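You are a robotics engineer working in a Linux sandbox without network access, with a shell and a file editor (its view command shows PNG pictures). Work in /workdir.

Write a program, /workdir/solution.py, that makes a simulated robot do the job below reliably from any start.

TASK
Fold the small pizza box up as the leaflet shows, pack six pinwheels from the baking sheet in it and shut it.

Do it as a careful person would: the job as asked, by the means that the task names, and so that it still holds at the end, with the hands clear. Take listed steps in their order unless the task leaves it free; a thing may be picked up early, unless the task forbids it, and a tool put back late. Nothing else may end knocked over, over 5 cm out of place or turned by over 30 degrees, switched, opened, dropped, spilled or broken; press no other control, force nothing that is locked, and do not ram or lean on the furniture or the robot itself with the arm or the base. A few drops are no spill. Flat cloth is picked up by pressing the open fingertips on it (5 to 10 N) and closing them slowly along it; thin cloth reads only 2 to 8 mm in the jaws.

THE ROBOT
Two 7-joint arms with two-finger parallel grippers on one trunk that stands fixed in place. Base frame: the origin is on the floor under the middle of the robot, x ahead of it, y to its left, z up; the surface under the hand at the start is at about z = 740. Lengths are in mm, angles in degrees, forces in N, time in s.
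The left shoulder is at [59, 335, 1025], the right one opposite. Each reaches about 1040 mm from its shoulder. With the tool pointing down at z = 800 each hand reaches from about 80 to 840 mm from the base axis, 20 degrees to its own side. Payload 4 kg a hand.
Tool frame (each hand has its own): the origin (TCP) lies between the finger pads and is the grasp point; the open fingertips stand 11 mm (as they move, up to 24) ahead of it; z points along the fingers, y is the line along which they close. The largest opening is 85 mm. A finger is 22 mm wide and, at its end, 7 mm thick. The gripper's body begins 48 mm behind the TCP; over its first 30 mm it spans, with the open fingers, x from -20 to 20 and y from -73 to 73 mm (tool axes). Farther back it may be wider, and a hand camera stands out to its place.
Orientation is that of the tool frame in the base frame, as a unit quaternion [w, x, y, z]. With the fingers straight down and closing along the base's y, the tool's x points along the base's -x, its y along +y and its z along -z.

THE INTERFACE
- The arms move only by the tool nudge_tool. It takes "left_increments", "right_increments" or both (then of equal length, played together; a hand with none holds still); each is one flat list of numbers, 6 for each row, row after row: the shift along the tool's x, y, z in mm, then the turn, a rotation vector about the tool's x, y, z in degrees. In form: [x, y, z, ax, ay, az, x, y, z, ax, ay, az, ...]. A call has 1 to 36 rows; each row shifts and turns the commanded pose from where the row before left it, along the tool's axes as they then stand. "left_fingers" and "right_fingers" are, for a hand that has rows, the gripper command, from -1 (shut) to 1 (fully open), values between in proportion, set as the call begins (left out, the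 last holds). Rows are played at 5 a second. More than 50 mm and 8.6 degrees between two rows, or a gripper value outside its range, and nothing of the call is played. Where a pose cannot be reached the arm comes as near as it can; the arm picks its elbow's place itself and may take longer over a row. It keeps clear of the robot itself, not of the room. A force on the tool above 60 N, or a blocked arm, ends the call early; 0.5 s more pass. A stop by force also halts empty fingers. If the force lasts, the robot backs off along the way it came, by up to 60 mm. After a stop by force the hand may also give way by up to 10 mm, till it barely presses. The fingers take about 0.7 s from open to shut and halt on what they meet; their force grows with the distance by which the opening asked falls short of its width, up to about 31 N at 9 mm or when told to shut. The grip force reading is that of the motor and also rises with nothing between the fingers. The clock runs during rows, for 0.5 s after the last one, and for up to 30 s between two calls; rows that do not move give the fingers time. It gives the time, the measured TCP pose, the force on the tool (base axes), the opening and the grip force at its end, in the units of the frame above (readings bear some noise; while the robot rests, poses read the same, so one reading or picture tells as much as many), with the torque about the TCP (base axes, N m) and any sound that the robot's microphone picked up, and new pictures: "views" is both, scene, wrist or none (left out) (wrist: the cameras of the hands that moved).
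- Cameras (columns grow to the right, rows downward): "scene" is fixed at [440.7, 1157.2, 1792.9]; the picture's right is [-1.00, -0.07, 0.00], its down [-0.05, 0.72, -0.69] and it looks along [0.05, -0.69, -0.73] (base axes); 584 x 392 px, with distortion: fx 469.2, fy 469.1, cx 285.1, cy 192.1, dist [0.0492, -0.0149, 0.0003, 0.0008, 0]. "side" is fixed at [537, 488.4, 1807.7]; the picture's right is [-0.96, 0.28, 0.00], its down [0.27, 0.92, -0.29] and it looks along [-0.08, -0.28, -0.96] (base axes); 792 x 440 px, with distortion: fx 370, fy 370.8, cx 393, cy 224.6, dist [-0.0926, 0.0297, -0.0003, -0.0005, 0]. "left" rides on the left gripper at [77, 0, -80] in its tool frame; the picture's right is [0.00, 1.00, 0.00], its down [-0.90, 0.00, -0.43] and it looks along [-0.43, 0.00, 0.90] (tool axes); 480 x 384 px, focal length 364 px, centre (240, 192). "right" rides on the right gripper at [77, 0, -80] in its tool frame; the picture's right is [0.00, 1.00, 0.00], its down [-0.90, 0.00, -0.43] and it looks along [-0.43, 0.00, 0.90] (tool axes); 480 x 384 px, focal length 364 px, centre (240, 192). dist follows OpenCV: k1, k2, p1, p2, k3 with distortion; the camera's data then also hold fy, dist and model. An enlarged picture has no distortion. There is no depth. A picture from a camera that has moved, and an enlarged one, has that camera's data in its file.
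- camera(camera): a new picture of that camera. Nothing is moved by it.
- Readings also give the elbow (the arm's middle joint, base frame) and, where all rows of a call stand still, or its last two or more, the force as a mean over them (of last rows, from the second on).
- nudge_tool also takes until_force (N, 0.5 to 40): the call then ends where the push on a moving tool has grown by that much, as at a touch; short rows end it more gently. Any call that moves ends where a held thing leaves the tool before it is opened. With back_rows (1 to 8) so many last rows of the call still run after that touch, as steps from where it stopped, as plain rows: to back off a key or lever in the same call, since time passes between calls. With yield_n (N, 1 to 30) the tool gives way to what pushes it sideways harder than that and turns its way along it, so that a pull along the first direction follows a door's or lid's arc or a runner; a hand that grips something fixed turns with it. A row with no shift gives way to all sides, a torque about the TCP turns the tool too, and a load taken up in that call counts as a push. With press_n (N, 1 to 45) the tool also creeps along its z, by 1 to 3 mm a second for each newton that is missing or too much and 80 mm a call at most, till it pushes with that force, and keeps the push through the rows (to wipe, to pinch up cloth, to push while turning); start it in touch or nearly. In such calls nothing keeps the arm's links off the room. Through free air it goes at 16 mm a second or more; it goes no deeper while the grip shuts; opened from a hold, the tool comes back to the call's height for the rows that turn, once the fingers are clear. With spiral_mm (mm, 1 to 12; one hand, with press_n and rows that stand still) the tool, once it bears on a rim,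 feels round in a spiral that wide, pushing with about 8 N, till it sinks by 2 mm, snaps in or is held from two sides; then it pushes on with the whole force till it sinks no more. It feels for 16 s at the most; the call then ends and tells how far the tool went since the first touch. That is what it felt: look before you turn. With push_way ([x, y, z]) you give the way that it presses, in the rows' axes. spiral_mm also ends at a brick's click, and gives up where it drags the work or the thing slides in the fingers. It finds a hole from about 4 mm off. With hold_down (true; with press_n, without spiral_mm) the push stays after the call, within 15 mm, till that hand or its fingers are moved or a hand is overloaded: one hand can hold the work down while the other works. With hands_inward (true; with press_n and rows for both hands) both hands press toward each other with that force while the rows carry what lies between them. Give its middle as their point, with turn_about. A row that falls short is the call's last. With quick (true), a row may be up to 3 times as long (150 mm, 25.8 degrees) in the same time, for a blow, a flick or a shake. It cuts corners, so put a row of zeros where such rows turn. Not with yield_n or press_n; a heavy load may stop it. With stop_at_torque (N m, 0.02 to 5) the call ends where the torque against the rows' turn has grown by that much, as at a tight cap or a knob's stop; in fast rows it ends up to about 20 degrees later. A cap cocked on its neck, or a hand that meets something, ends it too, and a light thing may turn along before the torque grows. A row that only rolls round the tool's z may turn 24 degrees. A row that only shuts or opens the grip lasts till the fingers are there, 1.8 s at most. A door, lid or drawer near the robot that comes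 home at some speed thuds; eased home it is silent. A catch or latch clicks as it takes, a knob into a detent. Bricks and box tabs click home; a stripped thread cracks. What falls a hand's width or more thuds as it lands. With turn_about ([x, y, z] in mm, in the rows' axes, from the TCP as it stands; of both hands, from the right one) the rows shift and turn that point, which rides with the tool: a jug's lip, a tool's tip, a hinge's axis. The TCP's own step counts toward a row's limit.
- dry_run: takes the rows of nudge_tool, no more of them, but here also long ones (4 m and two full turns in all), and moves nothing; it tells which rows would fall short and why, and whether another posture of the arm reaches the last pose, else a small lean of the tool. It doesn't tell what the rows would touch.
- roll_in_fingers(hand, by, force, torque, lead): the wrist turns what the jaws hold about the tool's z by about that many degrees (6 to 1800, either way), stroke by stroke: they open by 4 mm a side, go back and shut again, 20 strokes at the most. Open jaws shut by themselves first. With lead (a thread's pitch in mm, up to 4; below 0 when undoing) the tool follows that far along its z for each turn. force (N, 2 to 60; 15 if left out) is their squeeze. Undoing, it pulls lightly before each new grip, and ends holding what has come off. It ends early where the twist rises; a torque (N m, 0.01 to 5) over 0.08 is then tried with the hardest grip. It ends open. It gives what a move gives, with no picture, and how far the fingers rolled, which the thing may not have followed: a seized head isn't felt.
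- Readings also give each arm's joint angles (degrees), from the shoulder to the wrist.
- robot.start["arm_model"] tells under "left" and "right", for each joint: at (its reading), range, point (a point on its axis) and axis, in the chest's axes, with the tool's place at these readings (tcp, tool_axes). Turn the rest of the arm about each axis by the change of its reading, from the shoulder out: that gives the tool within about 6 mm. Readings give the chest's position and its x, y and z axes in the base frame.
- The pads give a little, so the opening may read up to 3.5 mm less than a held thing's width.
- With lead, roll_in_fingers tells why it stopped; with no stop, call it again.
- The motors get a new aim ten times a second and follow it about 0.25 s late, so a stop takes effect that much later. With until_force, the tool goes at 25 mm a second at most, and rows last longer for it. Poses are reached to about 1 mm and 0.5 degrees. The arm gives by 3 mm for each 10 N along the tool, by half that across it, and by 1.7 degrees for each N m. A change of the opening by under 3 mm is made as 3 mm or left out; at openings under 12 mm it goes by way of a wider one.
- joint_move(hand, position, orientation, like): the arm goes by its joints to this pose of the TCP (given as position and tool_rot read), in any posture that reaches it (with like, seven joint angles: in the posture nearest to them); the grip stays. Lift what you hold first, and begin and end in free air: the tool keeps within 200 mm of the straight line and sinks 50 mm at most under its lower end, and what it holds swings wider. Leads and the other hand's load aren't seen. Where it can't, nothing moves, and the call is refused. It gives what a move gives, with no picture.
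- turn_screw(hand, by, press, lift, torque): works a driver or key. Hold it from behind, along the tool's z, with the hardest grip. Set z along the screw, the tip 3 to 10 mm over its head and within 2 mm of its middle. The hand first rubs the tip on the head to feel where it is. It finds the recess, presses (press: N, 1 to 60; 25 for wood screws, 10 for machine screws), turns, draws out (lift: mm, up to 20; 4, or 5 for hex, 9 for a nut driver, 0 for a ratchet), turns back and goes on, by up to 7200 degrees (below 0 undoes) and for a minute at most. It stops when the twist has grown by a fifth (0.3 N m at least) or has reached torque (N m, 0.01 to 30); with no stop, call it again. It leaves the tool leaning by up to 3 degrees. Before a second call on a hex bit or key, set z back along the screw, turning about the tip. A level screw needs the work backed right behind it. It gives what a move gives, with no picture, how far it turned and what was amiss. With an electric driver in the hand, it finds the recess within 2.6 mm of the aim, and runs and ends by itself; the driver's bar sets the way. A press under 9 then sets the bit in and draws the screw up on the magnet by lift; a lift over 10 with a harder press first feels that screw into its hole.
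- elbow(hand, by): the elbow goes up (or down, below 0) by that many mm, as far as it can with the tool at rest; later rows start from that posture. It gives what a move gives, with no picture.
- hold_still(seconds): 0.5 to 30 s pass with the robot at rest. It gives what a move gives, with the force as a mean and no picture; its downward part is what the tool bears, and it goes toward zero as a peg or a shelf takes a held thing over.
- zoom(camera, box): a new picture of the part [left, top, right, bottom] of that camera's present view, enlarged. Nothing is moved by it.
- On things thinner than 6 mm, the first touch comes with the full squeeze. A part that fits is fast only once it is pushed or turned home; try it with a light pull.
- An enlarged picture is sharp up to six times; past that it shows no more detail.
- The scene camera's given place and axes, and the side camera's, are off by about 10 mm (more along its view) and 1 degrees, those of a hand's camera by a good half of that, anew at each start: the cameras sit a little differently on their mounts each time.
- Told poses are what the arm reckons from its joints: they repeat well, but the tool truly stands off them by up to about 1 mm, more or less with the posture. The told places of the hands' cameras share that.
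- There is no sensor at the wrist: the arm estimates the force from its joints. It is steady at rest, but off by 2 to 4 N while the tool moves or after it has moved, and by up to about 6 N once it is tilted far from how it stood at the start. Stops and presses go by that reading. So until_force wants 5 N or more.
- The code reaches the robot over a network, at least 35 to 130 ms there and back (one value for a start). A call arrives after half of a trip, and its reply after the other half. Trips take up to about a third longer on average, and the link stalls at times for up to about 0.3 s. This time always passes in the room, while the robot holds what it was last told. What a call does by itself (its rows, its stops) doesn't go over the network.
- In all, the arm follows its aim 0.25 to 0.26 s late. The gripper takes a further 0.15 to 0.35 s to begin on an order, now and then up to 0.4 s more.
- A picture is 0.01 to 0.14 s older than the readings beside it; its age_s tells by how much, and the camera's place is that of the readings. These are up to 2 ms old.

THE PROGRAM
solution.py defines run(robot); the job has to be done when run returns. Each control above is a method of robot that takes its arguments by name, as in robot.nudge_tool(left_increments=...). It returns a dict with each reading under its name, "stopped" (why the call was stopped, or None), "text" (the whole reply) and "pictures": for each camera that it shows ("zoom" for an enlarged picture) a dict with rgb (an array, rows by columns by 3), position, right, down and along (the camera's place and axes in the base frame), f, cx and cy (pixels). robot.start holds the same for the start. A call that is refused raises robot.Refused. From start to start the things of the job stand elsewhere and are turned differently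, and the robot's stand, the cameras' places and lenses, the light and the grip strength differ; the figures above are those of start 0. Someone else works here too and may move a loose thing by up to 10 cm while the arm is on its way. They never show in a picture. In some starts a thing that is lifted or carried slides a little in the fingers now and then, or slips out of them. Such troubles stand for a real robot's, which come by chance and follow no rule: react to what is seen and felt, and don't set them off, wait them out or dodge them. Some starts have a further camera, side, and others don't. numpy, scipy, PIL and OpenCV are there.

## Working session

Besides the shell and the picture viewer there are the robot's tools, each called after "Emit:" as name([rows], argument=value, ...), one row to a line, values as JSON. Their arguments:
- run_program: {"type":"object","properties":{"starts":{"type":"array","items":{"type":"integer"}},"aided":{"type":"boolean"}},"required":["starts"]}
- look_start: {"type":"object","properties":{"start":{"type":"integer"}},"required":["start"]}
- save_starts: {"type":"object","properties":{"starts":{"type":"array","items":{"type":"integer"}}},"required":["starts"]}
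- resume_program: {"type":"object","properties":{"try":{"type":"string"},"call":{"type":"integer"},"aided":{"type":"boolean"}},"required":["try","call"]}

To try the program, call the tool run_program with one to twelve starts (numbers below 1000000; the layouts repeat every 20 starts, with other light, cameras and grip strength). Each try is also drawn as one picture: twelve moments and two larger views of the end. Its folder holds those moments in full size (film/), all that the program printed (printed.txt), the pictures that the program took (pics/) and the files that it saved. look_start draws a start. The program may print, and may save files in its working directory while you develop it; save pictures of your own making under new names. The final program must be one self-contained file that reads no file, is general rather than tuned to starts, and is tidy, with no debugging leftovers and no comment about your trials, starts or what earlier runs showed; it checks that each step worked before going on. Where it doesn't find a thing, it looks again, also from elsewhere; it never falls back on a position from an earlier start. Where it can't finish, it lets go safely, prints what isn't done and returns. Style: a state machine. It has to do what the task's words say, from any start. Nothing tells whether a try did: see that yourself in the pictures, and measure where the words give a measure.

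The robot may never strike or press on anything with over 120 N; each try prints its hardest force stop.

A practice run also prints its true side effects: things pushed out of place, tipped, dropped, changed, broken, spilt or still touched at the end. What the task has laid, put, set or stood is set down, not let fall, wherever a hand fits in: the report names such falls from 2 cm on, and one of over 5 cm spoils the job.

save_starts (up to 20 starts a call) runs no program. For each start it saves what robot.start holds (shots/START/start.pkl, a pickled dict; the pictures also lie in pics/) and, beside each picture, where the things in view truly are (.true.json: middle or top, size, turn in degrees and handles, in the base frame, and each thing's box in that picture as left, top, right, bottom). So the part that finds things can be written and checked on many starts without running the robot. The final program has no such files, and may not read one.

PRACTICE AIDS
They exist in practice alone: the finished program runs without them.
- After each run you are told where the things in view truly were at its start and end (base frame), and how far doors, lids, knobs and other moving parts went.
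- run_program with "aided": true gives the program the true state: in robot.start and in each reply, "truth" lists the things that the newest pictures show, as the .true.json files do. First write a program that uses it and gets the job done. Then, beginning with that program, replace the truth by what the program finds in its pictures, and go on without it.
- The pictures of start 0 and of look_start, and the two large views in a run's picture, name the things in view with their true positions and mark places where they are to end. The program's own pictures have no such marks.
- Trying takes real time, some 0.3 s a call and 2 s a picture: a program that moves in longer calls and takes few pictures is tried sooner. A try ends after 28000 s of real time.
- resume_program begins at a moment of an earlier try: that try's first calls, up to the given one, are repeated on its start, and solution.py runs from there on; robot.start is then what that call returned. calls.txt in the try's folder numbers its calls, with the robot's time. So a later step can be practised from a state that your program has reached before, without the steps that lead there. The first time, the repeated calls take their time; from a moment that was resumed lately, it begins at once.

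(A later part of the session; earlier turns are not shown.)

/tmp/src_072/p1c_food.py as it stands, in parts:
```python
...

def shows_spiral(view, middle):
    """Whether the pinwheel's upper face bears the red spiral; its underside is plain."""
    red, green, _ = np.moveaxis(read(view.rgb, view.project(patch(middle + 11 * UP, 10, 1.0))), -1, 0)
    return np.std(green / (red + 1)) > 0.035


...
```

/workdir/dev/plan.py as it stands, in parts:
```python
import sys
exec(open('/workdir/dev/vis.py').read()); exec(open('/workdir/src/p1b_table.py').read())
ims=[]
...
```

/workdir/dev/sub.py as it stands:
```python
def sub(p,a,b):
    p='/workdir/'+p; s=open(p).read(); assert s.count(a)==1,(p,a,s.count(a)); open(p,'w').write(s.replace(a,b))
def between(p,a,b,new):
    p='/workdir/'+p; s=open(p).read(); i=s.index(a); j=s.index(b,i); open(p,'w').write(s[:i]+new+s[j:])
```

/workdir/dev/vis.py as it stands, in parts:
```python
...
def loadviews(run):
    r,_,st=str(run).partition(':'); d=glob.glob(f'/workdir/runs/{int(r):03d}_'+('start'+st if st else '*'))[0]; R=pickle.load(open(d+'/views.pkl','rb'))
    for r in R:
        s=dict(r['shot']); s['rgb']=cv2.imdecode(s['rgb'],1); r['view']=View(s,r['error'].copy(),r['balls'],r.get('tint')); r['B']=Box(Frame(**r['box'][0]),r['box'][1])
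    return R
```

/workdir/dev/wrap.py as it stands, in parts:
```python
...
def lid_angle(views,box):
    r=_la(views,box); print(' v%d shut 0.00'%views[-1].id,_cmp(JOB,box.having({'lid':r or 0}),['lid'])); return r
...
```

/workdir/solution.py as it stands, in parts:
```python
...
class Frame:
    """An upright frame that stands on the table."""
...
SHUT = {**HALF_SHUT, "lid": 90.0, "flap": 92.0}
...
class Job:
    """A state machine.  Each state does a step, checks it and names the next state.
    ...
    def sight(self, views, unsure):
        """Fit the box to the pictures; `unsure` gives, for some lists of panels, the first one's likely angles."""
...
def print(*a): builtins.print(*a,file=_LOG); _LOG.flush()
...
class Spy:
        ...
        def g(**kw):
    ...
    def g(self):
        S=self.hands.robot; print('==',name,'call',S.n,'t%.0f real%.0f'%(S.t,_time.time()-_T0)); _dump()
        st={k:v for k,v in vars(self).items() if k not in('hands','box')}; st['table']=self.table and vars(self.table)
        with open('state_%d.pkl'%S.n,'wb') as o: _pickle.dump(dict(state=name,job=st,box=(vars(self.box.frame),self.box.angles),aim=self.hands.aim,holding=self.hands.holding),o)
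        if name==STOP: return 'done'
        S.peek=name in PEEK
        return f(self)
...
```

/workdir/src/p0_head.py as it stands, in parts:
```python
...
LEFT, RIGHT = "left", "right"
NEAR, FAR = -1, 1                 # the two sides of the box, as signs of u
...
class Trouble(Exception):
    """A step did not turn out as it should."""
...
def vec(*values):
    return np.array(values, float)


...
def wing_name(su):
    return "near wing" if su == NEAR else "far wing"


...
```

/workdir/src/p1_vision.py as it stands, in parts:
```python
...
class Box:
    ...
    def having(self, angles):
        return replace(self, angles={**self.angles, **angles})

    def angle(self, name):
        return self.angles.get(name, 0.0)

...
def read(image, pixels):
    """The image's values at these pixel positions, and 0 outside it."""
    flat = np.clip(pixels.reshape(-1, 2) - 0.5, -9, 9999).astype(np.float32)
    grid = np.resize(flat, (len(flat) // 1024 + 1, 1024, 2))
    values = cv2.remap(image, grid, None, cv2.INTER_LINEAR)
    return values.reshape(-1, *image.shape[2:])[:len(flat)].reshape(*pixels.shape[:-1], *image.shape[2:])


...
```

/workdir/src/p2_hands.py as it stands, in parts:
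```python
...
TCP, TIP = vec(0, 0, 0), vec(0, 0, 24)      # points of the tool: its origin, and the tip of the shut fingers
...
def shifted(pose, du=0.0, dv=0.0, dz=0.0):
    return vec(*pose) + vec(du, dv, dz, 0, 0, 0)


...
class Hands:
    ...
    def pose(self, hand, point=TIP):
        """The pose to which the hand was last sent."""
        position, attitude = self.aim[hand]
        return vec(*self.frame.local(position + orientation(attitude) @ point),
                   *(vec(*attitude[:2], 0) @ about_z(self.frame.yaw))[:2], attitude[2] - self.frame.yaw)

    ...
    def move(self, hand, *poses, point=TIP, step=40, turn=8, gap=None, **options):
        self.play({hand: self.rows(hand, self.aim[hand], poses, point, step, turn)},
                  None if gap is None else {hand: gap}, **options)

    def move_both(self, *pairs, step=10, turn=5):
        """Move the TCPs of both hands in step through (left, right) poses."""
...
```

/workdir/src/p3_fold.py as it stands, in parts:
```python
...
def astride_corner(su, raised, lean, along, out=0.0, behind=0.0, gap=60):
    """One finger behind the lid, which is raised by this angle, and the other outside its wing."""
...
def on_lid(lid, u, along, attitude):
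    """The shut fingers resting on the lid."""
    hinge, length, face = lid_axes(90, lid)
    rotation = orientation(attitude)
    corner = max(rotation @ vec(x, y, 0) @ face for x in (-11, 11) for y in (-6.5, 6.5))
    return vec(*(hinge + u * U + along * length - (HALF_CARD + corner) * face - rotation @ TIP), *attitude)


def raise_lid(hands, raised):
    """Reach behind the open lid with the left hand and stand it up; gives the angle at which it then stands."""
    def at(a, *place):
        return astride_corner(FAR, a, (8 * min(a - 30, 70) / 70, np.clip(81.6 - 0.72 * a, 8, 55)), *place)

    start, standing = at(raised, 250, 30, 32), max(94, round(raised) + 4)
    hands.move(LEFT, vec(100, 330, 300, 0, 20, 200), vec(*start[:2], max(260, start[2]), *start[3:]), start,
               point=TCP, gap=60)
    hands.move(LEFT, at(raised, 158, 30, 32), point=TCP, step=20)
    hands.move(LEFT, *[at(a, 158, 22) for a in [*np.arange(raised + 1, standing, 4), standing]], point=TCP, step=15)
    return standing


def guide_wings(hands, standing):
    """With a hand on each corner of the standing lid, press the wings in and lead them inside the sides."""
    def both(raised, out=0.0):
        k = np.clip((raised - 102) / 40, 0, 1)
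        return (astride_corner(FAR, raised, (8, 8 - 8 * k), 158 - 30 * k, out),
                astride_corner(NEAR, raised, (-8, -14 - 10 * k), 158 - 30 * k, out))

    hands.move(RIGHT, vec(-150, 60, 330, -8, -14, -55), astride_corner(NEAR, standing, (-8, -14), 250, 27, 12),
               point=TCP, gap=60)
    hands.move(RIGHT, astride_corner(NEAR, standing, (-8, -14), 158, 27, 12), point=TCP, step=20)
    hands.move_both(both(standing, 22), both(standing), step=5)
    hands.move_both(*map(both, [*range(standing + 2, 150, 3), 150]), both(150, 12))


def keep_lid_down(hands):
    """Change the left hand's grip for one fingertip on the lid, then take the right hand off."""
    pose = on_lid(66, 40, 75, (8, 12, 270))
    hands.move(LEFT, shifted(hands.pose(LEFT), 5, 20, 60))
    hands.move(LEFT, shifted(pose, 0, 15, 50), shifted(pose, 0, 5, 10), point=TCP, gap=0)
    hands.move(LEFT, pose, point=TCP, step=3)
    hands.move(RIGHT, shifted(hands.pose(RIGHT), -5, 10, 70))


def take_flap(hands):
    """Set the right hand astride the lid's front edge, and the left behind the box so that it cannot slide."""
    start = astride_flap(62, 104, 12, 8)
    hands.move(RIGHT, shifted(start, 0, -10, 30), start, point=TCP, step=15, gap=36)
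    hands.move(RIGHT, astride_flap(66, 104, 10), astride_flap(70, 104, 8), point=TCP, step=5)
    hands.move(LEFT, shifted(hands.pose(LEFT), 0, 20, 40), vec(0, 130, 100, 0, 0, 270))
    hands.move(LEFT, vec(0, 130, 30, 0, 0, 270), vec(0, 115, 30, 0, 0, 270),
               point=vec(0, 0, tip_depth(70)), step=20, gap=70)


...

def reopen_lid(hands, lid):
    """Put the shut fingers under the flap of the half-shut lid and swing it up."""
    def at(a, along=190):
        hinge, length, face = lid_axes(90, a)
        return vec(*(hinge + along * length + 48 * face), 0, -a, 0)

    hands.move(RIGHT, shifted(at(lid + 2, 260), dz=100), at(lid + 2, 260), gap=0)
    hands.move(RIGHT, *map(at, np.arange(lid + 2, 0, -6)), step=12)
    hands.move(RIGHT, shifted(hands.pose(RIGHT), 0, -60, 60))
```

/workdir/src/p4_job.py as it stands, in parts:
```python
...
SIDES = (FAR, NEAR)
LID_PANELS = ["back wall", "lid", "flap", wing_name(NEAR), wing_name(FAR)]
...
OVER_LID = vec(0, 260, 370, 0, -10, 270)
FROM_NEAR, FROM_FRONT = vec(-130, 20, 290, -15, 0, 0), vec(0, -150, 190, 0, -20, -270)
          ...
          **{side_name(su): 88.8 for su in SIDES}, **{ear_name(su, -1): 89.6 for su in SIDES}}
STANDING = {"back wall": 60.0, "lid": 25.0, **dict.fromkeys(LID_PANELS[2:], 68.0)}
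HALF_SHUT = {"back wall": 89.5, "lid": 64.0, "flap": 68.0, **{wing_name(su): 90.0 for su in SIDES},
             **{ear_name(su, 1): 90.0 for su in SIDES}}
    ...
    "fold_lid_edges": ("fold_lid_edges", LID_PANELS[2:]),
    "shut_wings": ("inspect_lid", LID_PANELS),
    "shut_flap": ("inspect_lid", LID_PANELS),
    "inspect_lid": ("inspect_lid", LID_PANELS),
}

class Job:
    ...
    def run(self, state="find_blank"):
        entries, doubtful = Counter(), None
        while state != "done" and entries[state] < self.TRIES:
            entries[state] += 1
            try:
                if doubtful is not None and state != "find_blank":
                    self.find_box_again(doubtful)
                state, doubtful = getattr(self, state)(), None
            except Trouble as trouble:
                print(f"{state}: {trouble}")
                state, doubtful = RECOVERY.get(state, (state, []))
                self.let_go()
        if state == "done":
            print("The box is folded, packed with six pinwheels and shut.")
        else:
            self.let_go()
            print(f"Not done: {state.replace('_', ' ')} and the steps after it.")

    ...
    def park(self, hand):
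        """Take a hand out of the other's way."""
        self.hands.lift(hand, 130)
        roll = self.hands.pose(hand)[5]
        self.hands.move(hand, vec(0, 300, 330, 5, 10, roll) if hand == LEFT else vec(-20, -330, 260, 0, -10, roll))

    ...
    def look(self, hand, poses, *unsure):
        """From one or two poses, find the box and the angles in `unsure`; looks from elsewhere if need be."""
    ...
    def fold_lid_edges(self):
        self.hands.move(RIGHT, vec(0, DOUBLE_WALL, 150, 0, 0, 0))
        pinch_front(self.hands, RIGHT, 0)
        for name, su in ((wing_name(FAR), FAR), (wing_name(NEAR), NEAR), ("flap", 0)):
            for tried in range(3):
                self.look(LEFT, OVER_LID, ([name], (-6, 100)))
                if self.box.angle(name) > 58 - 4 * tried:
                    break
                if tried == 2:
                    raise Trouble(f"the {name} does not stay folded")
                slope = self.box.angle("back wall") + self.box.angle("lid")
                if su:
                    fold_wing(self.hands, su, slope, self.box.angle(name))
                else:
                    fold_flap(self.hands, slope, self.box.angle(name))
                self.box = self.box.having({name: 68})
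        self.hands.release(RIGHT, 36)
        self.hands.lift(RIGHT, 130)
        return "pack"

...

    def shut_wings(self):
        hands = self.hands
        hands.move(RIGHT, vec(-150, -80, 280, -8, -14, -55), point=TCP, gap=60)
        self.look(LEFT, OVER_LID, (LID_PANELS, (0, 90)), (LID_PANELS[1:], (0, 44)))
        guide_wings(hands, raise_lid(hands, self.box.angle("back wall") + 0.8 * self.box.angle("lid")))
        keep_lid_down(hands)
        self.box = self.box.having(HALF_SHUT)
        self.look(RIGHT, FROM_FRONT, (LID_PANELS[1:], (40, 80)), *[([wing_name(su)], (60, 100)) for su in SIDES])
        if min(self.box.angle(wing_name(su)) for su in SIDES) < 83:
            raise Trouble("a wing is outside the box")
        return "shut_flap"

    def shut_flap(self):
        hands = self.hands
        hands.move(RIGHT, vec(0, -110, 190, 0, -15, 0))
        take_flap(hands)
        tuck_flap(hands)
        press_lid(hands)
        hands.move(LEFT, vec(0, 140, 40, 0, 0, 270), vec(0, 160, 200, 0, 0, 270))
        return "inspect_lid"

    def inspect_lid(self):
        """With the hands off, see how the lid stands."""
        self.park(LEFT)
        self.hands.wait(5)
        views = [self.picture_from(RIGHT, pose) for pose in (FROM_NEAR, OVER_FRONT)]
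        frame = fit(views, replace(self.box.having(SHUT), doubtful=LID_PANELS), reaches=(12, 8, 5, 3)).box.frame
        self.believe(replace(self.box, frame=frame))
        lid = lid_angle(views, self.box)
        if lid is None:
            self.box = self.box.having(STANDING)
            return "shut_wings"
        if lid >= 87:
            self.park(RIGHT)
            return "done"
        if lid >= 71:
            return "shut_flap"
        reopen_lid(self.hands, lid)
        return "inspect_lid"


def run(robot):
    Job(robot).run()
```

```bash
cd /workdir; cat src/p2_hands.py; cat dev/build.py; cat dev/wrap.py; cat dev/exp.py; cat dev/sub.py; cat dev/sum.sh
```

```text
# ---------------------------------------------------------------- moving the hands

TCP, TIP = vec(0, 0, 0), vec(0, 0, 24)      # points of the tool: its origin, and the tip of the shut fingers
WIDE = 85.0
DOWN = np.diag([-1.0, 1.0, -1.0])
SHOULDER = {LEFT: vec(59, 335, 1025), RIGHT: vec(59, -335, 1025)}
WRIST, ARM_LENGTH = vec(0, 0, -310), 722.0  # the wrist as a point of the tool, and its reach from the shoulder
UPPER_ARM = 421.0
HOME = {LEFT: ([480, 170, 1080], [3, 26, -32, 76, 14, 82, 145]),          # the TCP's place and the joint angles
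        RIGHT: ([480, -330, 1060], [-38, 35, -72, 84, 35, 83, 145])}


def orientation(attitude):
    return turned((-attitude[1], attitude[0], 0)) @ about_z(attitude[2]) @ DOWN


def attitude_of(rotation, near_roll):
    back = -rotation[:, 2]
    level = math.hypot(back[0], back[1])
    lean = back[:2] * math.degrees(math.atan2(level, back[2])) / max(level, 1e-9)
    rolled = turned((lean[1], -lean[0], 0)) @ rotation @ DOWN
    return vec(*lean, near_roll + wrapped(math.degrees(math.atan2(rolled[1, 0], rolled[0, 0])) - near_roll))


def pose_along(point, forward, camera_side, near_roll):
    """The pose whose fingers point `forward`, with the camera toward `camera_side`."""
    z = unit(forward)
    x = unit(camera_side - z * (camera_side @ z))
    return vec(*point, *attitude_of(np.column_stack([x, np.cross(z, x), z]), near_roll))


def within_reach(hand, place, attitude, point):
    """The attitude, leant as far as is needed to bring the tool's point to this place with an easy posture.

    High over the table the wrist also keeps out from the shoulder, or the elbow would tip over it.
    """
    for _ in range(30):
        way = SHOULDER[hand] - place - orientation(attitude) @ (WRIST - point)
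        if np.linalg.norm(way) > ARM_LENGTH:
            attitude = attitude + vec(*unit(way[:2]), 0)
        elif place[2] > TABLE_Z + 240 and np.linalg.norm(way + UPPER_ARM * UP) < 375:
            attitude = attitude - vec(*unit(way[:2]), 0)
        else:
            break
    return attitude


def shifted(pose, du=0.0, dv=0.0, dz=0.0):
    return vec(*pose) + vec(du, dv, dz, 0, 0, 0)


def tip_depth(gap):
    """How far the fingertips stand ahead of the TCP: they swing on an arc as they open."""
    return 24 - 0.935 * (56.9 - math.sqrt(57.15 ** 2 - (gap / 2 - 4.9) ** 2))


def pad_edge(gap, roll, toward):
    """The inner edge of the fingertip that stands on this side, as a point of the tool."""
    return vec(0, gap / 2 * np.sign((about_z(roll) @ V)[:2] @ toward), tip_depth(gap))


class Hands:
    """Moves both arms by poses given in `frame`, and keeps track of where they were sent."""

    def __init__(self, robot):
        self.robot, self.reply, self.frame = robot, robot.start, Frame()
        self.aim, self.holding, self.clicks, self.moved_last = {}, set(), 0, RIGHT
        for hand in (LEFT, RIGHT):
            self.sync(hand, 0.0)

    def call(self, control, **arguments):
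        try:
            reply = getattr(self.robot, control)(**arguments)
        except self.robot.Refused as refusal:
            raise Trouble(f"the robot refused a call ({refusal})") from None
        self.clicks += str(reply.get("heard")).count("click")
        self.reply = {**self.reply, **reply}
        return reply

    # readings

    def tool(self, hand):
        w, x, y, z = self.reply[hand + "_tool_rot"]
        return vec(*self.reply[hand + "_position"]), Rotation.from_quat([x, y, z, w]).as_matrix()

    def measured(self, hand, point=TIP):
        position, rotation = self.tool(hand)
        return self.frame.local(position + rotation @ point)

    def force(self, hand):
        return vec(*self.reply[hand + "_force"]) @ about_z(self.frame.yaw)

    def gap(self, hand):
        return self.reply[hand + "_finger_gap"]

    def squeeze(self, hand):
        return self.reply[hand + "_finger_force"]

    def pose(self, hand, point=TIP):
        """The pose to which the hand was last sent."""
        position, attitude = self.aim[hand]
        return vec(*self.frame.local(position + orientation(attitude) @ point),
                   *(vec(*attitude[:2], 0) @ about_z(self.frame.yaw))[:2], attitude[2] - self.frame.yaw)

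    def sync(self, hand, near_roll=None):
        """Take the measured pose as the commanded one, as after a stop or a press."""
        position, rotation = self.tool(hand)
        self.aim[hand] = position, attitude_of(rotation, self.aim[hand][1][2] if near_roll is None else near_roll)

    def balls(self):
        """Balls that cover both arms."""
        balls = []
        for hand in (LEFT, RIGHT):
            position, rotation = self.tool(hand)
            half, depth = self.gap(hand) / 2, tip_depth(self.gap(hand))
            parts = [((0, 0, -z), 48) for z in range(75, 311, 30)]
            for s in (-1, 1):
                parts += [((0, s * (half + 4), depth - 6), 14), ((0, s * (half + 7), depth - 22), 16),
                          ((0, s * (half + 14), depth - 42), 22), ((0, s * (30 + half / 3), -50), 28)]
            balls += [(position + rotation @ vec(*at), radius) for at, radius in parts]
            balls.append((position + rotation @ vec(77, 0, -100), 32))
            wrist, elbow = position + rotation @ WRIST, vec(*self.reply[hand + "_elbow"])
            for a, b in ((wrist, elbow), (elbow, SHOULDER[hand])):
                balls += [(a + (b - a) * k / 8, 68) for k in range(9)]
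        return balls

    # moves

    def rows(self, hand, start, poses, point, step, turn):
        """Aims, each within a row of the last, that carry the tool's point straight through the poses."""
        at, attitude = start[0] + orientation(start[1]) @ point, start[1]
        aims = []
        for pose in poses:
            goal = self.frame.world(pose[:3])
            final = about_z(self.frame.yaw) @ vec(*pose[3:5], 0) + vec(0, 0, pose[5] + self.frame.yaw)
            final = within_reach(hand, goal, final, point)
            swing = 1.03 * np.linalg.norm(final - attitude)
            way = np.linalg.norm(goal - at) + math.radians(swing) * np.linalg.norm(point) / 2
            count = max(1, math.ceil(max(way / step, swing / turn)))
            for k in range(1, count + 1):
                between = attitude + (final - attitude) * k / count
                aims.append((at + (goal - at) * k / count - orientation(between) @ point, between))
            at, attitude = goal, final
        return aims

    def play(self, paths, gaps=None, contact=False, **options):
        """Play the aims of one or both hands.  Without `contact` they must be reached."""
        paths = {hand: list(path) for hand, path in paths.items()}
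        options.update({hand + "_fingers": gap / 42.5 - 1 for hand, gap in (gaps or {}).items()})
        while any(paths.values()):
            count = min(36, max(map(len, paths.values())))
            for hand, path in paths.items():
                options[hand + "_increments"] = self.increments(hand, path, count)
                self.moved_last = hand
            reply = self.call("nudge_tool", **options)
            stopped = reply["stopped"] or ("out of reach" in reply["text"] and "a pose was out of reach")
            if stopped:
                paths = self.after_stop(paths, stopped, options)
            else:
                paths = {hand: path[count:] for hand, path in paths.items()}
        for hand in paths:
            if not contact and np.linalg.norm(self.aim[hand][0] - self.tool(hand)[0]) > 15:
                self.sync(hand)
                raise Trouble(f"the {hand} hand did not get where it was sent")

    def increments(self, hand, path, count):
        numbers = []
        for k in range(count):
            position, rotation = self.aim[hand][0], orientation(self.aim[hand][1])
            self.aim[hand] = path[min(k, len(path) - 1)] if path else self.aim[hand]
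            numbers += list((self.aim[hand][0] - position) @ rotation)
            numbers += list(Rotation.from_matrix(rotation.T @ orientation(self.aim[hand][1])).as_rotvec(degrees=True))
        return [float(number) for number in numbers]

    def after_stop(self, paths, why, options):
        """What is left to play after a call was stopped."""
        for hand in paths:
            self.sync(hand)
        if "held thing left" in why:
            row = int(re.search(r"row (\d+)", why).group(1))
            left = {}
            for hand, path in paths.items():
                rest = path[min(row, len(path) - 1):] or [self.aim[hand]]
                left[hand] = [tuple(a + (b - a) * k / 3 for a, b in zip(self.aim[hand], rest[0]))
                              for k in (1, 2)] + rest
            return left
        if "until_force" not in options or "passed its limit" in why or "out of reach" in why:
            raise Trouble(why)
        return {hand: [] for hand in paths}

    def go_home(self, hand):
        """Take up the posture whose range of wrist roll the strokes count on."""
        position, joints = HOME[hand]
        self.call("joint_move", hand=hand, position=position, orientation=[0, 0, 1, 0], like=joints)
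        self.sync(hand, 0.0)

    def move(self, hand, *poses, point=TIP, step=40, turn=8, gap=None, **options):
        self.play({hand: self.rows(hand, self.aim[hand], poses, point, step, turn)},
                  None if gap is None else {hand: gap}, **options)

    def move_both(self, *pairs, step=10, turn=5):
        """Move the TCPs of both hands in step through (left, right) poses."""
        paths, ends = {LEFT: [], RIGHT: []}, dict(self.aim)
        for pair in pairs:
            parts = {hand: self.rows(hand, ends[hand], [pose], TCP, step, turn) for hand, pose in zip(paths, pair)}
            count = max(map(len, parts.values()))
            for hand, part in parts.items():
                paths[hand] += [tuple(a + (b - a) * k / count for a, b in zip(ends[hand], part[-1]))
                                for k in range(1, count + 1)]
                ends[hand] = part[-1]
        self.play(paths)

    def stay(self, hand, rows, **options):
        self.play({hand: [self.aim[hand]] * rows}, contact=True, **options)

    def grip(self, hand, gap, rows=4):
        self.stay(hand, rows, gaps={hand: gap})

    def release(self, hand, gap):
        self.grip(hand, gap)
        self.sync(hand)

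    def wait(self, seconds):
        self.call("hold_still", seconds=seconds)

    def way(self, hand, direction):
        """A direction of the frame in the tool's axes."""
        return [float(x) for x in about_z(self.frame.yaw) @ vec(*direction) @ orientation(self.aim[hand][1])]

    def touch(self, hand, point=TIP, depth=15):
        """Go down till the point touches; gives its height there."""
        position, attitude = self.aim[hand]
        self.move(hand, shifted(self.pose(hand, point), dz=-depth), point=point, step=1.5, until_force=6)
        if not self.reply["stopped"]:
            raise Trouble(f"the {hand} hand felt nothing under it")
        self.aim[hand] = vec(*position[:2], self.aim[hand][0][2]), attitude
        return self.pose(hand, point)[2]

    def hold_down(self, hand, pose, force):
        """Press the shut fingers on the card at this pose and leave them there."""
        self.move(hand, shifted(pose, dz=130), gap=0)
        self.move(hand, shifted(pose, dz=10), step=20)
        self.touch(hand, depth=22)
        self.holding.add(hand)
        self.stay(hand, 10, press_n=force, hold_down=True, push_way=self.way(hand, -UP))

    def lift(self, hand, height):
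        """Rise straight up, out of any press, till the fingertips are at least this high."""
        if hand in self.holding:
            self.holding.discard(hand)
            self.move(hand, shifted(self.pose(hand), dz=60), step=15, contact=True)
            self.sync(hand)
        pose = self.pose(hand)
        if pose[2] < height:
            self.move(hand, shifted(pose, dz=height - pose[2]), step=30)
#!/usr/bin/env python3
# build.py [final] [stop=STATE] [peek=a,b] [resume=RUN:CALL]
import sys,glob,base64,zlib
a=dict((x.split('=')+[''])[:2] for x in sys.argv[1:])
s=''.join(open(f).read() for f in sorted(glob.glob('/workdir/src/p*.py'),key=lambda f:f.replace('_',' ')))
if 'final' not in a:
    if 'exp' in a: s+='\n'+open('/workdir/dev/exp.py').read()
    R,base=None,0
    if 'resume' in a:
        R=[]
        for x in a['resume'].split(','):
            r,st,b=x.split(':'); R.append((int(b),base64.b64encode(zlib.compress(open(f'/workdir/runs/{int(r):03d}_start{st}/state_{b}.pkl','rb').read())).decode()))
    s+='\nTRIES=%s'%a.get('tries',0)+'\nSTOP=%r; PEEK=%r; BASE=%s; RESUME=%r\n'%(a.get('stop'),[x for x in a.get('peek','').split(',') if x],base,R)+open('/workdir/dev/wrap.py').read()
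open('/workdir/solution.py','w').write(s); compile(s,'s','exec')


# ======================= DEV WRAPPER =======================
import builtins, json as _json, pickle as _pickle, time as _time, traceback as _tb
_LOG=open('log.txt','w')
def print(*a): builtins.print(*a,file=_LOG); _LOG.flush()
_SH={'left side':'near side','right side':'far side','left front ear':'near front ear','right front ear':'far front ear','left back ear':'near back ear','right back ear':'far back ear','left lid wing':'near wing','right lid wing':'far wing','lid flap':'flap'}
def _ab(n): return ''.join(w[0] for w in n.split()).upper() if ' ' in n else n[:3].upper()
class Spy:
    def __init__(s,r): s._r=r; s.start=r.start; s.n=BASE; s.Refused=r.Refused; s.T={}; s.P=[]; s.trace=open('trace.txt','w'); s.t=0
    def __getattr__(s,k):
        f=getattr(s._r,k)
        def g(**kw):
            if PEEK and k=='nudge_tool' and s.peek: kw['views']='scene'
            x=f(**kw); s.n+=1; s.t=x.get('time_s',s.t)
            t=x.get('truth')
            if t is not None:
                t=t['things'] if isinstance(t,dict) else t
                s.T={_SH.get(n,n):y for y in t for n in[y['name'].replace('small pizza box ','')]}; s.P=[y for y in t if y['name']=='pinwheel']
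            if x.get('heard'): print('  heard',s.n,x['heard'])
            if x.get('stopped') and 'as much as' not in x['stopped']: print('  stop',s.n,x['stopped'][:110])
            hs=[h for h in(LEFT,RIGHT) if h+'_increments' in kw or kw.get('hand')==h]
            line='%d %s t%.0f '%(s.n,k[:5],s.t)
            for h in hs:
                H=JOB.hands; old=H.reply; H.reply={**old,**x}
                line+='%s tip %.1f %.1f %.1f'%(h[0],*H.measured(h))+' F %.0f %.0f %.0f'%tuple(H.force(h))+' g%.1f f%.0f e%.0f '%(H.gap(h),x[h+'_finger_force'],np.linalg.norm(H.aim[h][0]-H.tool(h)[0]))+'j%s '%','.join('%.0f'%q for q in H.reply[h+'_joint angles']); H.reply=old
            tx=[l for l in x['text'].split('\n') if not l.startswith(('left_','right_','chest','time_s','left joints','right joints','stops so')) and 'as much as was asked' not in l] if k!='camera' else ''
            builtins.print(line,s.tr() if t is not None else '',str(tx)[:200] if tx else '',file=s.trace); s.trace.flush()
            return x
        return g
    peek=False
    def tr(s):
        b=s.T.get('small pizza box')
        return ('box %d,%d,%d y%d t%d '%(*b['centre'],b['yaw'],b['tilt']) if b else '')+' '.join('%s=%.0f'%(_ab(n),y['now']) for n,y in s.T.items() if 'now' in y and abs(y['now'])>1.6)
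_VIEWS=[]
def _dump():
    with open('views.pkl','wb') as f: _pickle.dump(_VIEWS,f)
_pic=Job.picture
def _picture(self,hand):
    v=_pic(self,hand); S=self.hands.robot
    v.id=len(_VIEWS); _VIEWS.append(dict(n=S.n,hand=hand,shot={**self.hands.reply['pictures'][hand],'rgb':cv2.imencode('.png',self.hands.reply['pictures'][hand]['rgb'])[1]},balls=self.hands.balls(),error=self.errors[hand].copy(),tint=self.tints.get(hand),box=(vars(self.box.frame).copy(),dict(self.box.angles)),T=S.T,P=S.P)); return v
Job.picture=_picture
def _cmp(self,box,names):
    S=self.hands.robot; b=S.T.get('small pizza box'); f=box.frame
    t='%.1f %.1f %.1f'%(f.x,f.y,f.yaw)+(' d(%.0f %.0f %.0f)'%(f.x-b['centre'][0],f.y-b['centre'][1],f.yaw-b['yaw']) if b else '')
    for n in BLANK:
        tr=S.T.get(n,{}).get('now')
        if n in names or (tr is not None and abs(tr-box.angle(n))>4): t+=' %s=%.0f/%s'%(_ab(n),box.angle(n),'?' if tr is None else '%.0f'%tr)
    return t
_sight=Job.sight
def _s(self,views,unsure,**k):
    r=_sight(self,views,unsure,**k); _VIEWS[views[-1].id]['unsure']=unsure
    print(' v%d c%d %s %.2f %.2f'%(views[-1].id,self.hands.robot.n,_VIEWS[views[-1].id]['hand'][0],r.share,r.spread),_cmp(self,r.box,[n[0] for n,_ in unsure])); return r
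Job.sight=_s
_cal=Job.calibrate
def _c(self,hand,poses):
    r=_cal(self,hand,poses); print(' cal',hand,self.errors[hand].round(2),_cmp(self,self.box,[])); return r
Job.calibrate=_c
_fp=find_pinwheels
def find_pinwheels(view,e):
    r=_fp(view,e); P=JOB.hands.robot.P
    builtins.print(' pw%d/%.0f'%(len(r),max([0]+[min(np.linalg.norm(m[:2]-p['centre'][:2]) for p in P) for m in r]) if P else -1),end='',file=_LOG); return r
_sq=Hands.squeeze
def _h(self,hand):
    if _sq(self,hand)>2.6: builtins.print(' f%.1f'%_sq(self,hand),end='',file=_LOG)
    return _sq(self,hand)
Hands.squeeze=_h
_sh=shows_held
def shows_held(view,hands):
    r=_sh(view,hands); builtins.print(' H' if r else ' -h',end='',file=_LOG); return r
_la=lid_angle
def lid_angle(views,box):
    r=_la(views,box); print(' v%d shut 0.00'%views[-1].id,_cmp(JOB,box.having({'lid':r or 0}),['lid'])); return r
def _state(name):
    f=getattr(Job,name)
    def g(self):
        S=self.hands.robot; print('==',name,'call',S.n,'t%.0f real%.0f'%(S.t,_time.time()-_T0)); _dump()
        st={k:v for k,v in vars(self).items() if k not in('hands','box')}; st['table']=self.table and vars(self.table)
        with open('state_%d.pkl'%S.n,'wb') as o: _pickle.dump(dict(state=name,job=st,box=(vars(self.box.frame),self.box.angles),aim=self.hands.aim,holding=self.hands.holding),o)
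        if name==STOP: return 'done'
        S.peek=name in PEEK
        return f(self)
    setattr(Job,name,g)
for _n in('find_blank','place_blank','calibrate_right','fold_sides','fold_front_ears','lift_front_wall','roll_front_wall','lock_front_wall','fold_back_ears','fold_back_wall','fold_lid_edges','pack','shut_wings','shut_flap','inspect_lid','check'):
    if hasattr(Job,_n): _state(_n)
_T0=_time.time()
def run(robot):
    global JOB
    Job.TRIES=TRIES or Job.TRIES
    JOB=Job(Spy(robot)); st='find_blank'
    if RESUME:
        import base64,zlib
        JOB.hands.robot.n,d=min(((b,_pickle.loads(zlib.decompress(base64.b64decode(x)))) for b,x in RESUME),key=lambda e:sum(np.linalg.norm(e[1]['aim'][h][0]-robot.start[h+'_position']) for h in(LEFT,RIGHT))); st=d['state']; vars(JOB).update({k:v for k,v in d['job'].items() if k in vars(JOB)}); JOB.believe(Box(Frame(**d['box'][0]),d['box'][1])); JOB.hands.aim=d['aim']; JOB.hands.holding=d['holding']; JOB.table=Table.__new__(Table); vars(JOB.table).update(d['job'].get('table') or dict(room=d['job']['room'],edge=d['job']['table_edge']))
    try: JOB.run(st)
    except Exception: print(_tb.format_exc()[-700:])
    finally: _dump(); print('end call',JOB.hands.robot.n,'t%.0f real%.0f'%(JOB.hands.robot.t,_time.time()-_T0))
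_sf=Job.shut_flap
def _shut_flap(self):
    if not getattr(self,'once',0):
        self.once=1; raise Trouble('test')
    return _sf(self)
Job.shut_flap=_shut_flap
def sub(p,a,b):
    p='/workdir/'+p; s=open(p).read(); assert s.count(a)==1,(p,a,s.count(a)); open(p,'w').write(s.replace(a,b))
def between(p,a,b,new):
    p='/workdir/'+p; s=open(p).read(); i=s.index(a); j=s.index(b,i); open(p,'w').write(s[:i]+new+s[j:])
#!/bin/bash
# sum.sh RUN: one or two lines per start
for d in /workdir/runs/$1_*; do echo "# $(basename $d) $(grep -c '^==' $d/log.txt) states, $(tail -1 $d/log.txt) $(grep -q 'The box is folded' $d/log.txt && echo OK || echo FAIL) $(grep -o 'shut 0.*' $d/log.txt | tail -1 | sed -E 's/shut (....).*LID/\1 LID/')"; grep -E "^[a-z_ ]*: |Trace|Error|Not done|thud|crack" $d/log.txt | cut -c1-130; grep -o -E " (-h|f[0-9]+\.[0-9])" $d/log.txt | tr -d '\n'; done
```

```bash
cd /workdir; cat > /tmp/e.py <<'EOF'
exec(open('/workdir/dev/sub.py').read())
p='src/p3_fold.py'
between(p,'def raise_lid(hands, raised):','def take_flap(hands):','''def raise_lid(hands, raised):
    """Reach behind the open lid, which rests at this angle, with the left hand and stand it up."""
    def at(a, *place):
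        return astride_corner(FAR, a, (8 * min(a - 30, 70) / 70, np.clip(81.6 - 0.72 * a, 8, 55)), *place)

    start = at(raised, 250, 30, 32)
    hands.move(LEFT, vec(100, 330, 300, 0, 20, 200), vec(*start[:2], max(260, start[2]), *start[3:]), start,
               point=TCP, gap=60)
    hands.move(LEFT, at(raised, 158, 30, 32), point=TCP, step=20)
    hands.move(LEFT, *[at(a, 158, 22) for a in [*np.arange(raised + 1, 94, 4), 94]], point=TCP, step=15)


def guide_wings(hands):
    """With a hand on each corner of the standing lid, press the wings in and lead them inside the sides."""
    def both(raised, out=0.0):
        k = np.clip((raised - 102) / 40, 0, 1)
        return (astride_corner(FAR, raised, (8, 8 - 8 * k), 158 - 30 * k, out),
                astride_corner(NEAR, raised, (-8, -14 - 10 * k), 158 - 30 * k, out))

    hands.move(RIGHT, vec(-150, 60, 330, -8, -14, -55), astride_corner(NEAR, 94, (-8, -14), 250, 27, 12),
               point=TCP, gap=60)
    hands.move(RIGHT, astride_corner(NEAR, 94, (-8, -14), 158, 27, 12), point=TCP, step=20)
    hands.move_both(both(94, 22), both(94), step=5)
    hands.move_both(*map(both, [*range(96, 150, 3), 150]), both(150, 12))


def keep_lid_down(hands, lid):
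    """Lay a left fingertip on the half-shut lid, now at this angle, so that it cannot spring open."""
    def at(a):
        return on_lid(a, 40, 75, (8, 12, 270))

    hands.move(LEFT, shifted(at(lid), 0, 15, 50), shifted(at(lid), 0, 5, 10), point=TCP, gap=0)
    hands.move(LEFT, at(lid), at(66), point=TCP, step=3)


''')
s=open('/workdir/'+p).read(); s=s[:s.index('\n\ndef reopen_lid')]; open('/workdir/'+p,'w').write(s)
p='src/p4_job.py'
sub(p,'''STANDING = {"back wall": 60.0, "lid": 25.0, **dict.fromkeys(LID_PANELS[2:], 68.0)}
''','')
between(p,'    def shut_wings(self):','    def shut_flap(self):','''    def shut_wings(self):
        hands = self.hands
        hands.move(RIGHT, vec(-150, -80, 280, -8, -14, -55), point=TCP, gap=60)
        self.look(LEFT, OVER_LID, (LID_PANELS, (0, 60)))
        if self.box.angle("back wall") > 50 or self.box.angle("lid") > 15:
            raise Trouble("the lid does not lie back")
        raise_lid(hands, self.box.angle("back wall") + 0.8 * self.box.angle("lid"))
        guide_wings(hands)
        self.box = self.box.having(HALF_SHUT)
        hands.move(LEFT, shifted(hands.pose(LEFT), 5, 20, 60))
        keep_lid_down(hands, 66)
        hands.move(RIGHT, shifted(hands.pose(RIGHT), -5, 10, 70))
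        return "inspect_wings"

    def inspect_wings(self):
        self.box = self.box.having(HALF_SHUT)
        self.look(RIGHT, FROM_FRONT, (LID_PANELS[1:], (40, 80)), *[([wing_name(su)], (60, 100)) for su in SIDES])
        if min(self.box.angle(wing_name(su)) for su in SIDES) < 83:
            raise Trouble("a wing is outside the box")
        return "shut_flap"

''')
between(p,'        lid = lid_angle(views, self.box)','def run(robot):','''        lid = lid_angle(views, self.box)
        if lid is None:
            self.box = self.box.having(LYING_BACK)
            return "shut_wings"
        if lid < 71:
            keep_lid_down(self.hands, min(lid, 66))
            return "inspect_wings"
        if lid < 87:
            return "shut_flap"
        self.park(RIGHT)
        return "done"


''')
sub(p,'HALF_SHUT = {','''LYING_BACK = {"back wall": 29.0, "lid": 0.0, **dict.fromkeys(LID_PANELS[2:], 68.0)}
HALF_SHUT = {''')
sub(p,'''    "shut_wings": ("inspect_lid", LID_PANELS),
    "shut_flap": ("inspect_lid", LID_PANELS),
    "inspect_lid": ("inspect_lid", LID_PANELS),
''','''    **dict.fromkeys(("shut_wings", "inspect_wings", "shut_flap"), ("inspect_lid", [])),
''')
sub(p,'''                if doubtful is not None and state != "find_blank":
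''','''                if doubtful is not None and state not in ("find_blank", "inspect_lid"):
''')
sub('dev/wrap.py',"'shut_wings','shut_flap'","'shut_wings','inspect_wings','shut_flap'")
EOF
python3 /tmp/e.py; tail -5 src/p3_fold.py; cat runs/080_start37/log.txt | tail -30; grep -h "BW=" runs/072_*/log.txt | grep -E "v[0-9]+ c" | tail -12
```

```text
        hands.move(RIGHT, on_lid(lid, 0, 165, (0, 0, 0)), point=TCP, step=4)
        if hands.force(RIGHT)[2] > 12:
            break
    hands.wait(8)
    hands.lift(RIGHT, 130)
== shut_flap call 524 t0 real492
shut_flap: test
 v1 c536 l 0.85 1.93 392.1 113.3 3.2 d(1 -14 0)
 v3 c542 l 0.87 0.93 391.4 129.9 3.2 d(0 3 0)
== inspect_lid call 542 t971 real535
 v5 shut 0.00 392.8 126.4 2.7 d(2 -1 -0) LID=64/64
== inspect_lid call 554 t1009 real563
 v7 shut 0.00 392.3 126.2 2.6 d(1 -1 -0) LID=0/32 NW=88/72 FW=88/67
== shut_wings call 562 t1026 real576
 v8 c566 l 0.70 1.40 390.7 129.0 3.1 d(-0 2 0) BW=41/? LID=29/32 NW=67/72
  stop 573 stopped in row 16 (left hand): the force on the tool passed its limit at 66 N (the readings are from after the
shut_wings: stopped in row 16 (left hand): the force on the tool passed its limit at 66 N (the readings are from after the stop); the commanded pose is now the measured one
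 v10 c585 l 0.33 0.75 309.2 83.2 8.2 d(-87 -14 -1) WT=85/80 LID=29/34 NW=67/72 FBE=93/87
 v12 c591 l 0.41 0.78 303.1 89.5 -0.2 d(-93 -8 -9) WT=85/80 LID=29/34 NW=67/72
 v14 c597 l 0.29 1.28 307.6 79.9 -0.5 d(-88 -17 -9) WT=85/80 LID=29/34 NW=67/72
inspect_lid: the box could not be made out
 v16 c608 l 0.40 0.88 307.4 82.9 -0.3 d(-89 -14 -9) WT=85/80 LID=29/34 NW=67/72 FBE=98/87
 v18 c614 l 0.41 0.79 303.6 88.6 -0.0 d(-92 -8 -9) WT=85/80 LID=29/34 NW=67/72
 v20 c620 l 0.29 0.80 391.0 141.3 9.0 d(-5 44 0) WT=85/80 LID=29/34 NW=67/72
inspect_lid: the box could not be made out
Not done: inspect lid and the steps after it.
end call 626 t1160 real696
 v84 c551 l 0.91 0.51 407.6 154.5 -4.0 d(-0 3 -0) WT=85/89 BW=28/?
 v37 c298 l 0.87 0.29 423.2 249.2 1.1 d(1 -1 0) BW=0/?
 v38 c310 l 0.92 0.38 425.3 154.7 0.9 d(1 -1 -0) BW=28/?
 v85 c564 l 0.81 0.54 424.7 152.0 1.2 d(2 -2 0) BW=29/?
 v36 c263 l 0.88 0.29 388.0 230.5 2.7 d(1 -1 1) WT=85/89 BW=-0/?
 v37 c275 l 0.91 0.36 391.7 136.7 3.0 d(1 -0 0) BW=29/?
 v35 c259 l 0.86 0.31 424.3 180.3 0.1 d(2 -1 0) WT=85/90 IW=94/89 BW=-0/?
 v36 c271 l 0.90 0.46 423.5 125.4 0.1 d(2 -1 0) WT=85/90 IW=94/90 BW=28/?
 v80 c510 l 0.84 0.62 424.1 124.6 0.1 d(1 -1 0) WT=85/89 IW=94/90 BW=30/?
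 v36 c264 l 0.84 0.31 438.0 181.3 -0.7 d(2 -2 0) WT=85/89 BW=0/?
 v37 c276 l 0.89 0.40 436.6 123.9 -0.7 d(2 -1 0) BW=28/?
 v91 c599 l 0.87 0.52 436.2 119.3 -0.4 d(1 -3 -0) BW=18/?
```

```bash
cd /workdir; grep -n -A14 "def shut_wings" /tmp/src_072/p4_job.py; cat dev/vis.py; grep -n "shut 0" runs/079*/log.txt runs/078*/log.txt | head
```

```text
394:    def shut_wings(self):
395-        hands = self.hands
396-        hands.move(RIGHT, vec(-150, -80, 280, -8, -14, -55), point=TCP, gap=60)
397-        self.look(LEFT, OVER_LID, (LID_PANELS, (0, 60)))
398-        raise_lid(hands, self.box.angle("back wall") + self.box.angle("lid"))
399-        guide_wings(hands)
400-        keep_lid_down(hands)
401-        self.box = self.box.having(HALF_SHUT)
402-        self.look(RIGHT, FROM_FRONT, (LID_PANELS[1:], (40, 80)), *[([wing_name(su)], (60, 100)) for su in SIDES])
403-        if min(self.box.angle(wing_name(su)) for su in SIDES) < 83:
404-            raise Trouble("a wing is outside the box")
405-        return "shut_flap"
406-
407-    def shut_flap(self):
408-        hands = self.hands
import json,glob,sys,time
from PIL import Image
for _p in ('p0_head','p1_vision'): exec(open(f'/workdir/src/{_p}.py').read())
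def loadpic(f):
    c=json.load(open(f[:-4]+'.json')); c['rgb']=np.array(Image.open(f).convert('RGB')); return c
def draw(view,box,sc=2,reach=3):
    im=cv2.resize(view.rgb*(0.75+0.25*view.clear[...,None]),None,fx=sc,fy=sc,interpolation=cv2.INTER_CUBIC).clip(0,255).astype(np.uint8)
    e,n,px,found=trace(view,box,reach); p=view.project(e.point); ok=found&(abs(((p-px)*n).sum(1)+view.error[6])<1.5)
    for q,o in zip(p,ok): cv2.circle(im,(int(q[0]*sc*8-4),int(q[1]*sc*8-4)),10,(0,0,255) if o else (255,0,0),-1,cv2.LINE_AA,3)
    return im
def mont(ims,cols,out='/tmp/a.png'):
    h=max(i.shape[0] for i in ims); w=max(i.shape[1] for i in ims); W=np.zeros((h*((len(ims)+cols-1)//cols),w*cols,3),np.uint8)
    for k,i in enumerate(ims): W[k//cols*h:k//cols*h+i.shape[0],k%cols*w:k%cols*w+i.shape[1]]=i
    Image.fromarray(W).save(out)
import pickle
def loadviews(run):
    r,_,st=str(run).partition(':'); d=glob.glob(f'/workdir/runs/{int(r):03d}_'+('start'+st if st else '*'))[0]; R=pickle.load(open(d+'/views.pkl','rb'))
    for r in R:
        s=dict(r['shot']); s['rgb']=cv2.imdecode(s['rgb'],1); r['view']=View(s,r['error'].copy(),r['balls'],r.get('tint')); r['B']=Box(Frame(**r['box'][0]),r['box'][1])
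    return R
```

```bash
cd /workdir; python3 dev/build.py final; cat > /tmp/t.py <<'EOF'
exec(open('/workdir/dev/vis.py').read())
exec(open('/workdir/solution.py').read())
import copy
for run,ids in (('80:37',[(4,5),(6,7)]),):
    R=loadviews(run)
    for a,b in ids:
        views=[R[a]['view'],R[b]['view']]; B=R[b]['B']; T=R[b]['T']['small pizza box']
        for d in ((0,0,0),(40,-50,6),(-70,30,-10)):
            j=Job.__new__(Job); f=B.frame
            j.box=replace(B.having(SHUT),doubtful=LID_PANELS,frame=Frame(f.x+d[0],f.y+d[1],f.yaw+d[2]))
            t=time.time(); s=j.sight(views,()); g=s.box.frame
            print(run,a,d,'%.2f %.2f'%(s.share,s.spread),'%.1f %.1f %.1f'%(g.x-f.x,g.y-f.y,g.yaw-f.yaw),lid_angle(views,s.box),'%.1fs'%(time.time()-t))
EOF
python3 /tmp/t.py; ls runs | tail -8; grep -n "^==" runs/079_start37/log.txt | tail -4; tail -8 runs/079_start37/log.txt
```

```text
80:37 4 (0, 0, 0) 0.47 0.35 1.4 -3.4 -0.4 64 0.6s
80:37 4 (40, -50, 6) 0.47 0.34 1.4 -3.4 -0.4 64 0.6s
80:37 4 (-70, 30, -10) 0.33 0.59 -71.3 19.9 -3.3 None 0.6s
80:37 6 (0, 0, 0) 0.94 0.29 -0.5 -0.1 -0.1 None 0.2s
80:37 6 (40, -50, 6) 0.94 0.29 -0.5 -0.1 -0.1 None 0.6s
80:37 6 (-70, 30, -10) 0.94 0.29 -0.5 -0.1 -0.1 None 0.6s
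073_start36
074_start36
075_start36
076_start36
077_start33
078_start39
079_start37
080_start37
9:== pack call 327 t676 real983
23:== shut_wings call 506 t874 real1199
26:== shut_flap call 524 t916 real1264
30:== inspect_lid call 542 t974 real1321
 v44 c524 r 0.96 0.38 392.2 126.6 2.5 d(1 -0 -1) LID=63/64 NW=88/87 FW=88/87
== shut_flap call 524 t916 real1264
shut_flap: test
 v46 c536 l 0.77 2.49 397.4 114.6 7.2 d(6 -12 4)
 v48 c542 l 0.89 0.93 391.4 129.4 3.1 d(0 2 0)
== inspect_lid call 542 t974 real1321
The box is folded, packed with six pinwheels and shut.
end call 550 t1010 real1348
```

```bash
cd /workdir; cat > /tmp/e.py <<'EOF'
exec(open('/workdir/dev/sub.py').read())
p='src/p4_job.py'
sub(p,'''        if self.box.angle("back wall") > 50 or self.box.angle("lid") > 15:
''','''        if self.box.angle("back wall") > 48:
''')
sub(p,'self.box.angle("back wall") + 0.8 * self.box.angle("lid"))','self.box.angle("back wall"))')
sub(p,'''        self.box = self.box.having(HALF_SHUT)
        hands.move(LEFT, shifted''','''        hands.move(LEFT, shifted''')
sub(p,'''slope = self.box.angle("back wall") + self.box.angle("lid")''','''slope = self.box.angle("back wall")''')
p='src/p1c_food.py'
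between(p,'def shows_spiral','def find_pinwheels','')
EOF
python3 /tmp/e.py
cat > dev/exp.py <<'EOF'
def _inject(name):
    f=getattr(Job,name)
    def g(self):
        done=vars(self).setdefault('once',set())
        if name not in done:
            done.add(name); raise Trouble('test')
        return f(self)
    setattr(Job,name,g)
for _n in('place_blank','calibrate_right','fold_sides','fold_front_ears','lift_front_wall','roll_front_wall','lock_front_wall','fold_back_ears','fold_back_wall','fold_lid_edges','pack','shut_wings','inspect_wings','shut_flap'): _inject(_n)
EOF
python3 dev/build.py exp tries=6
```

```text
(no output)
```

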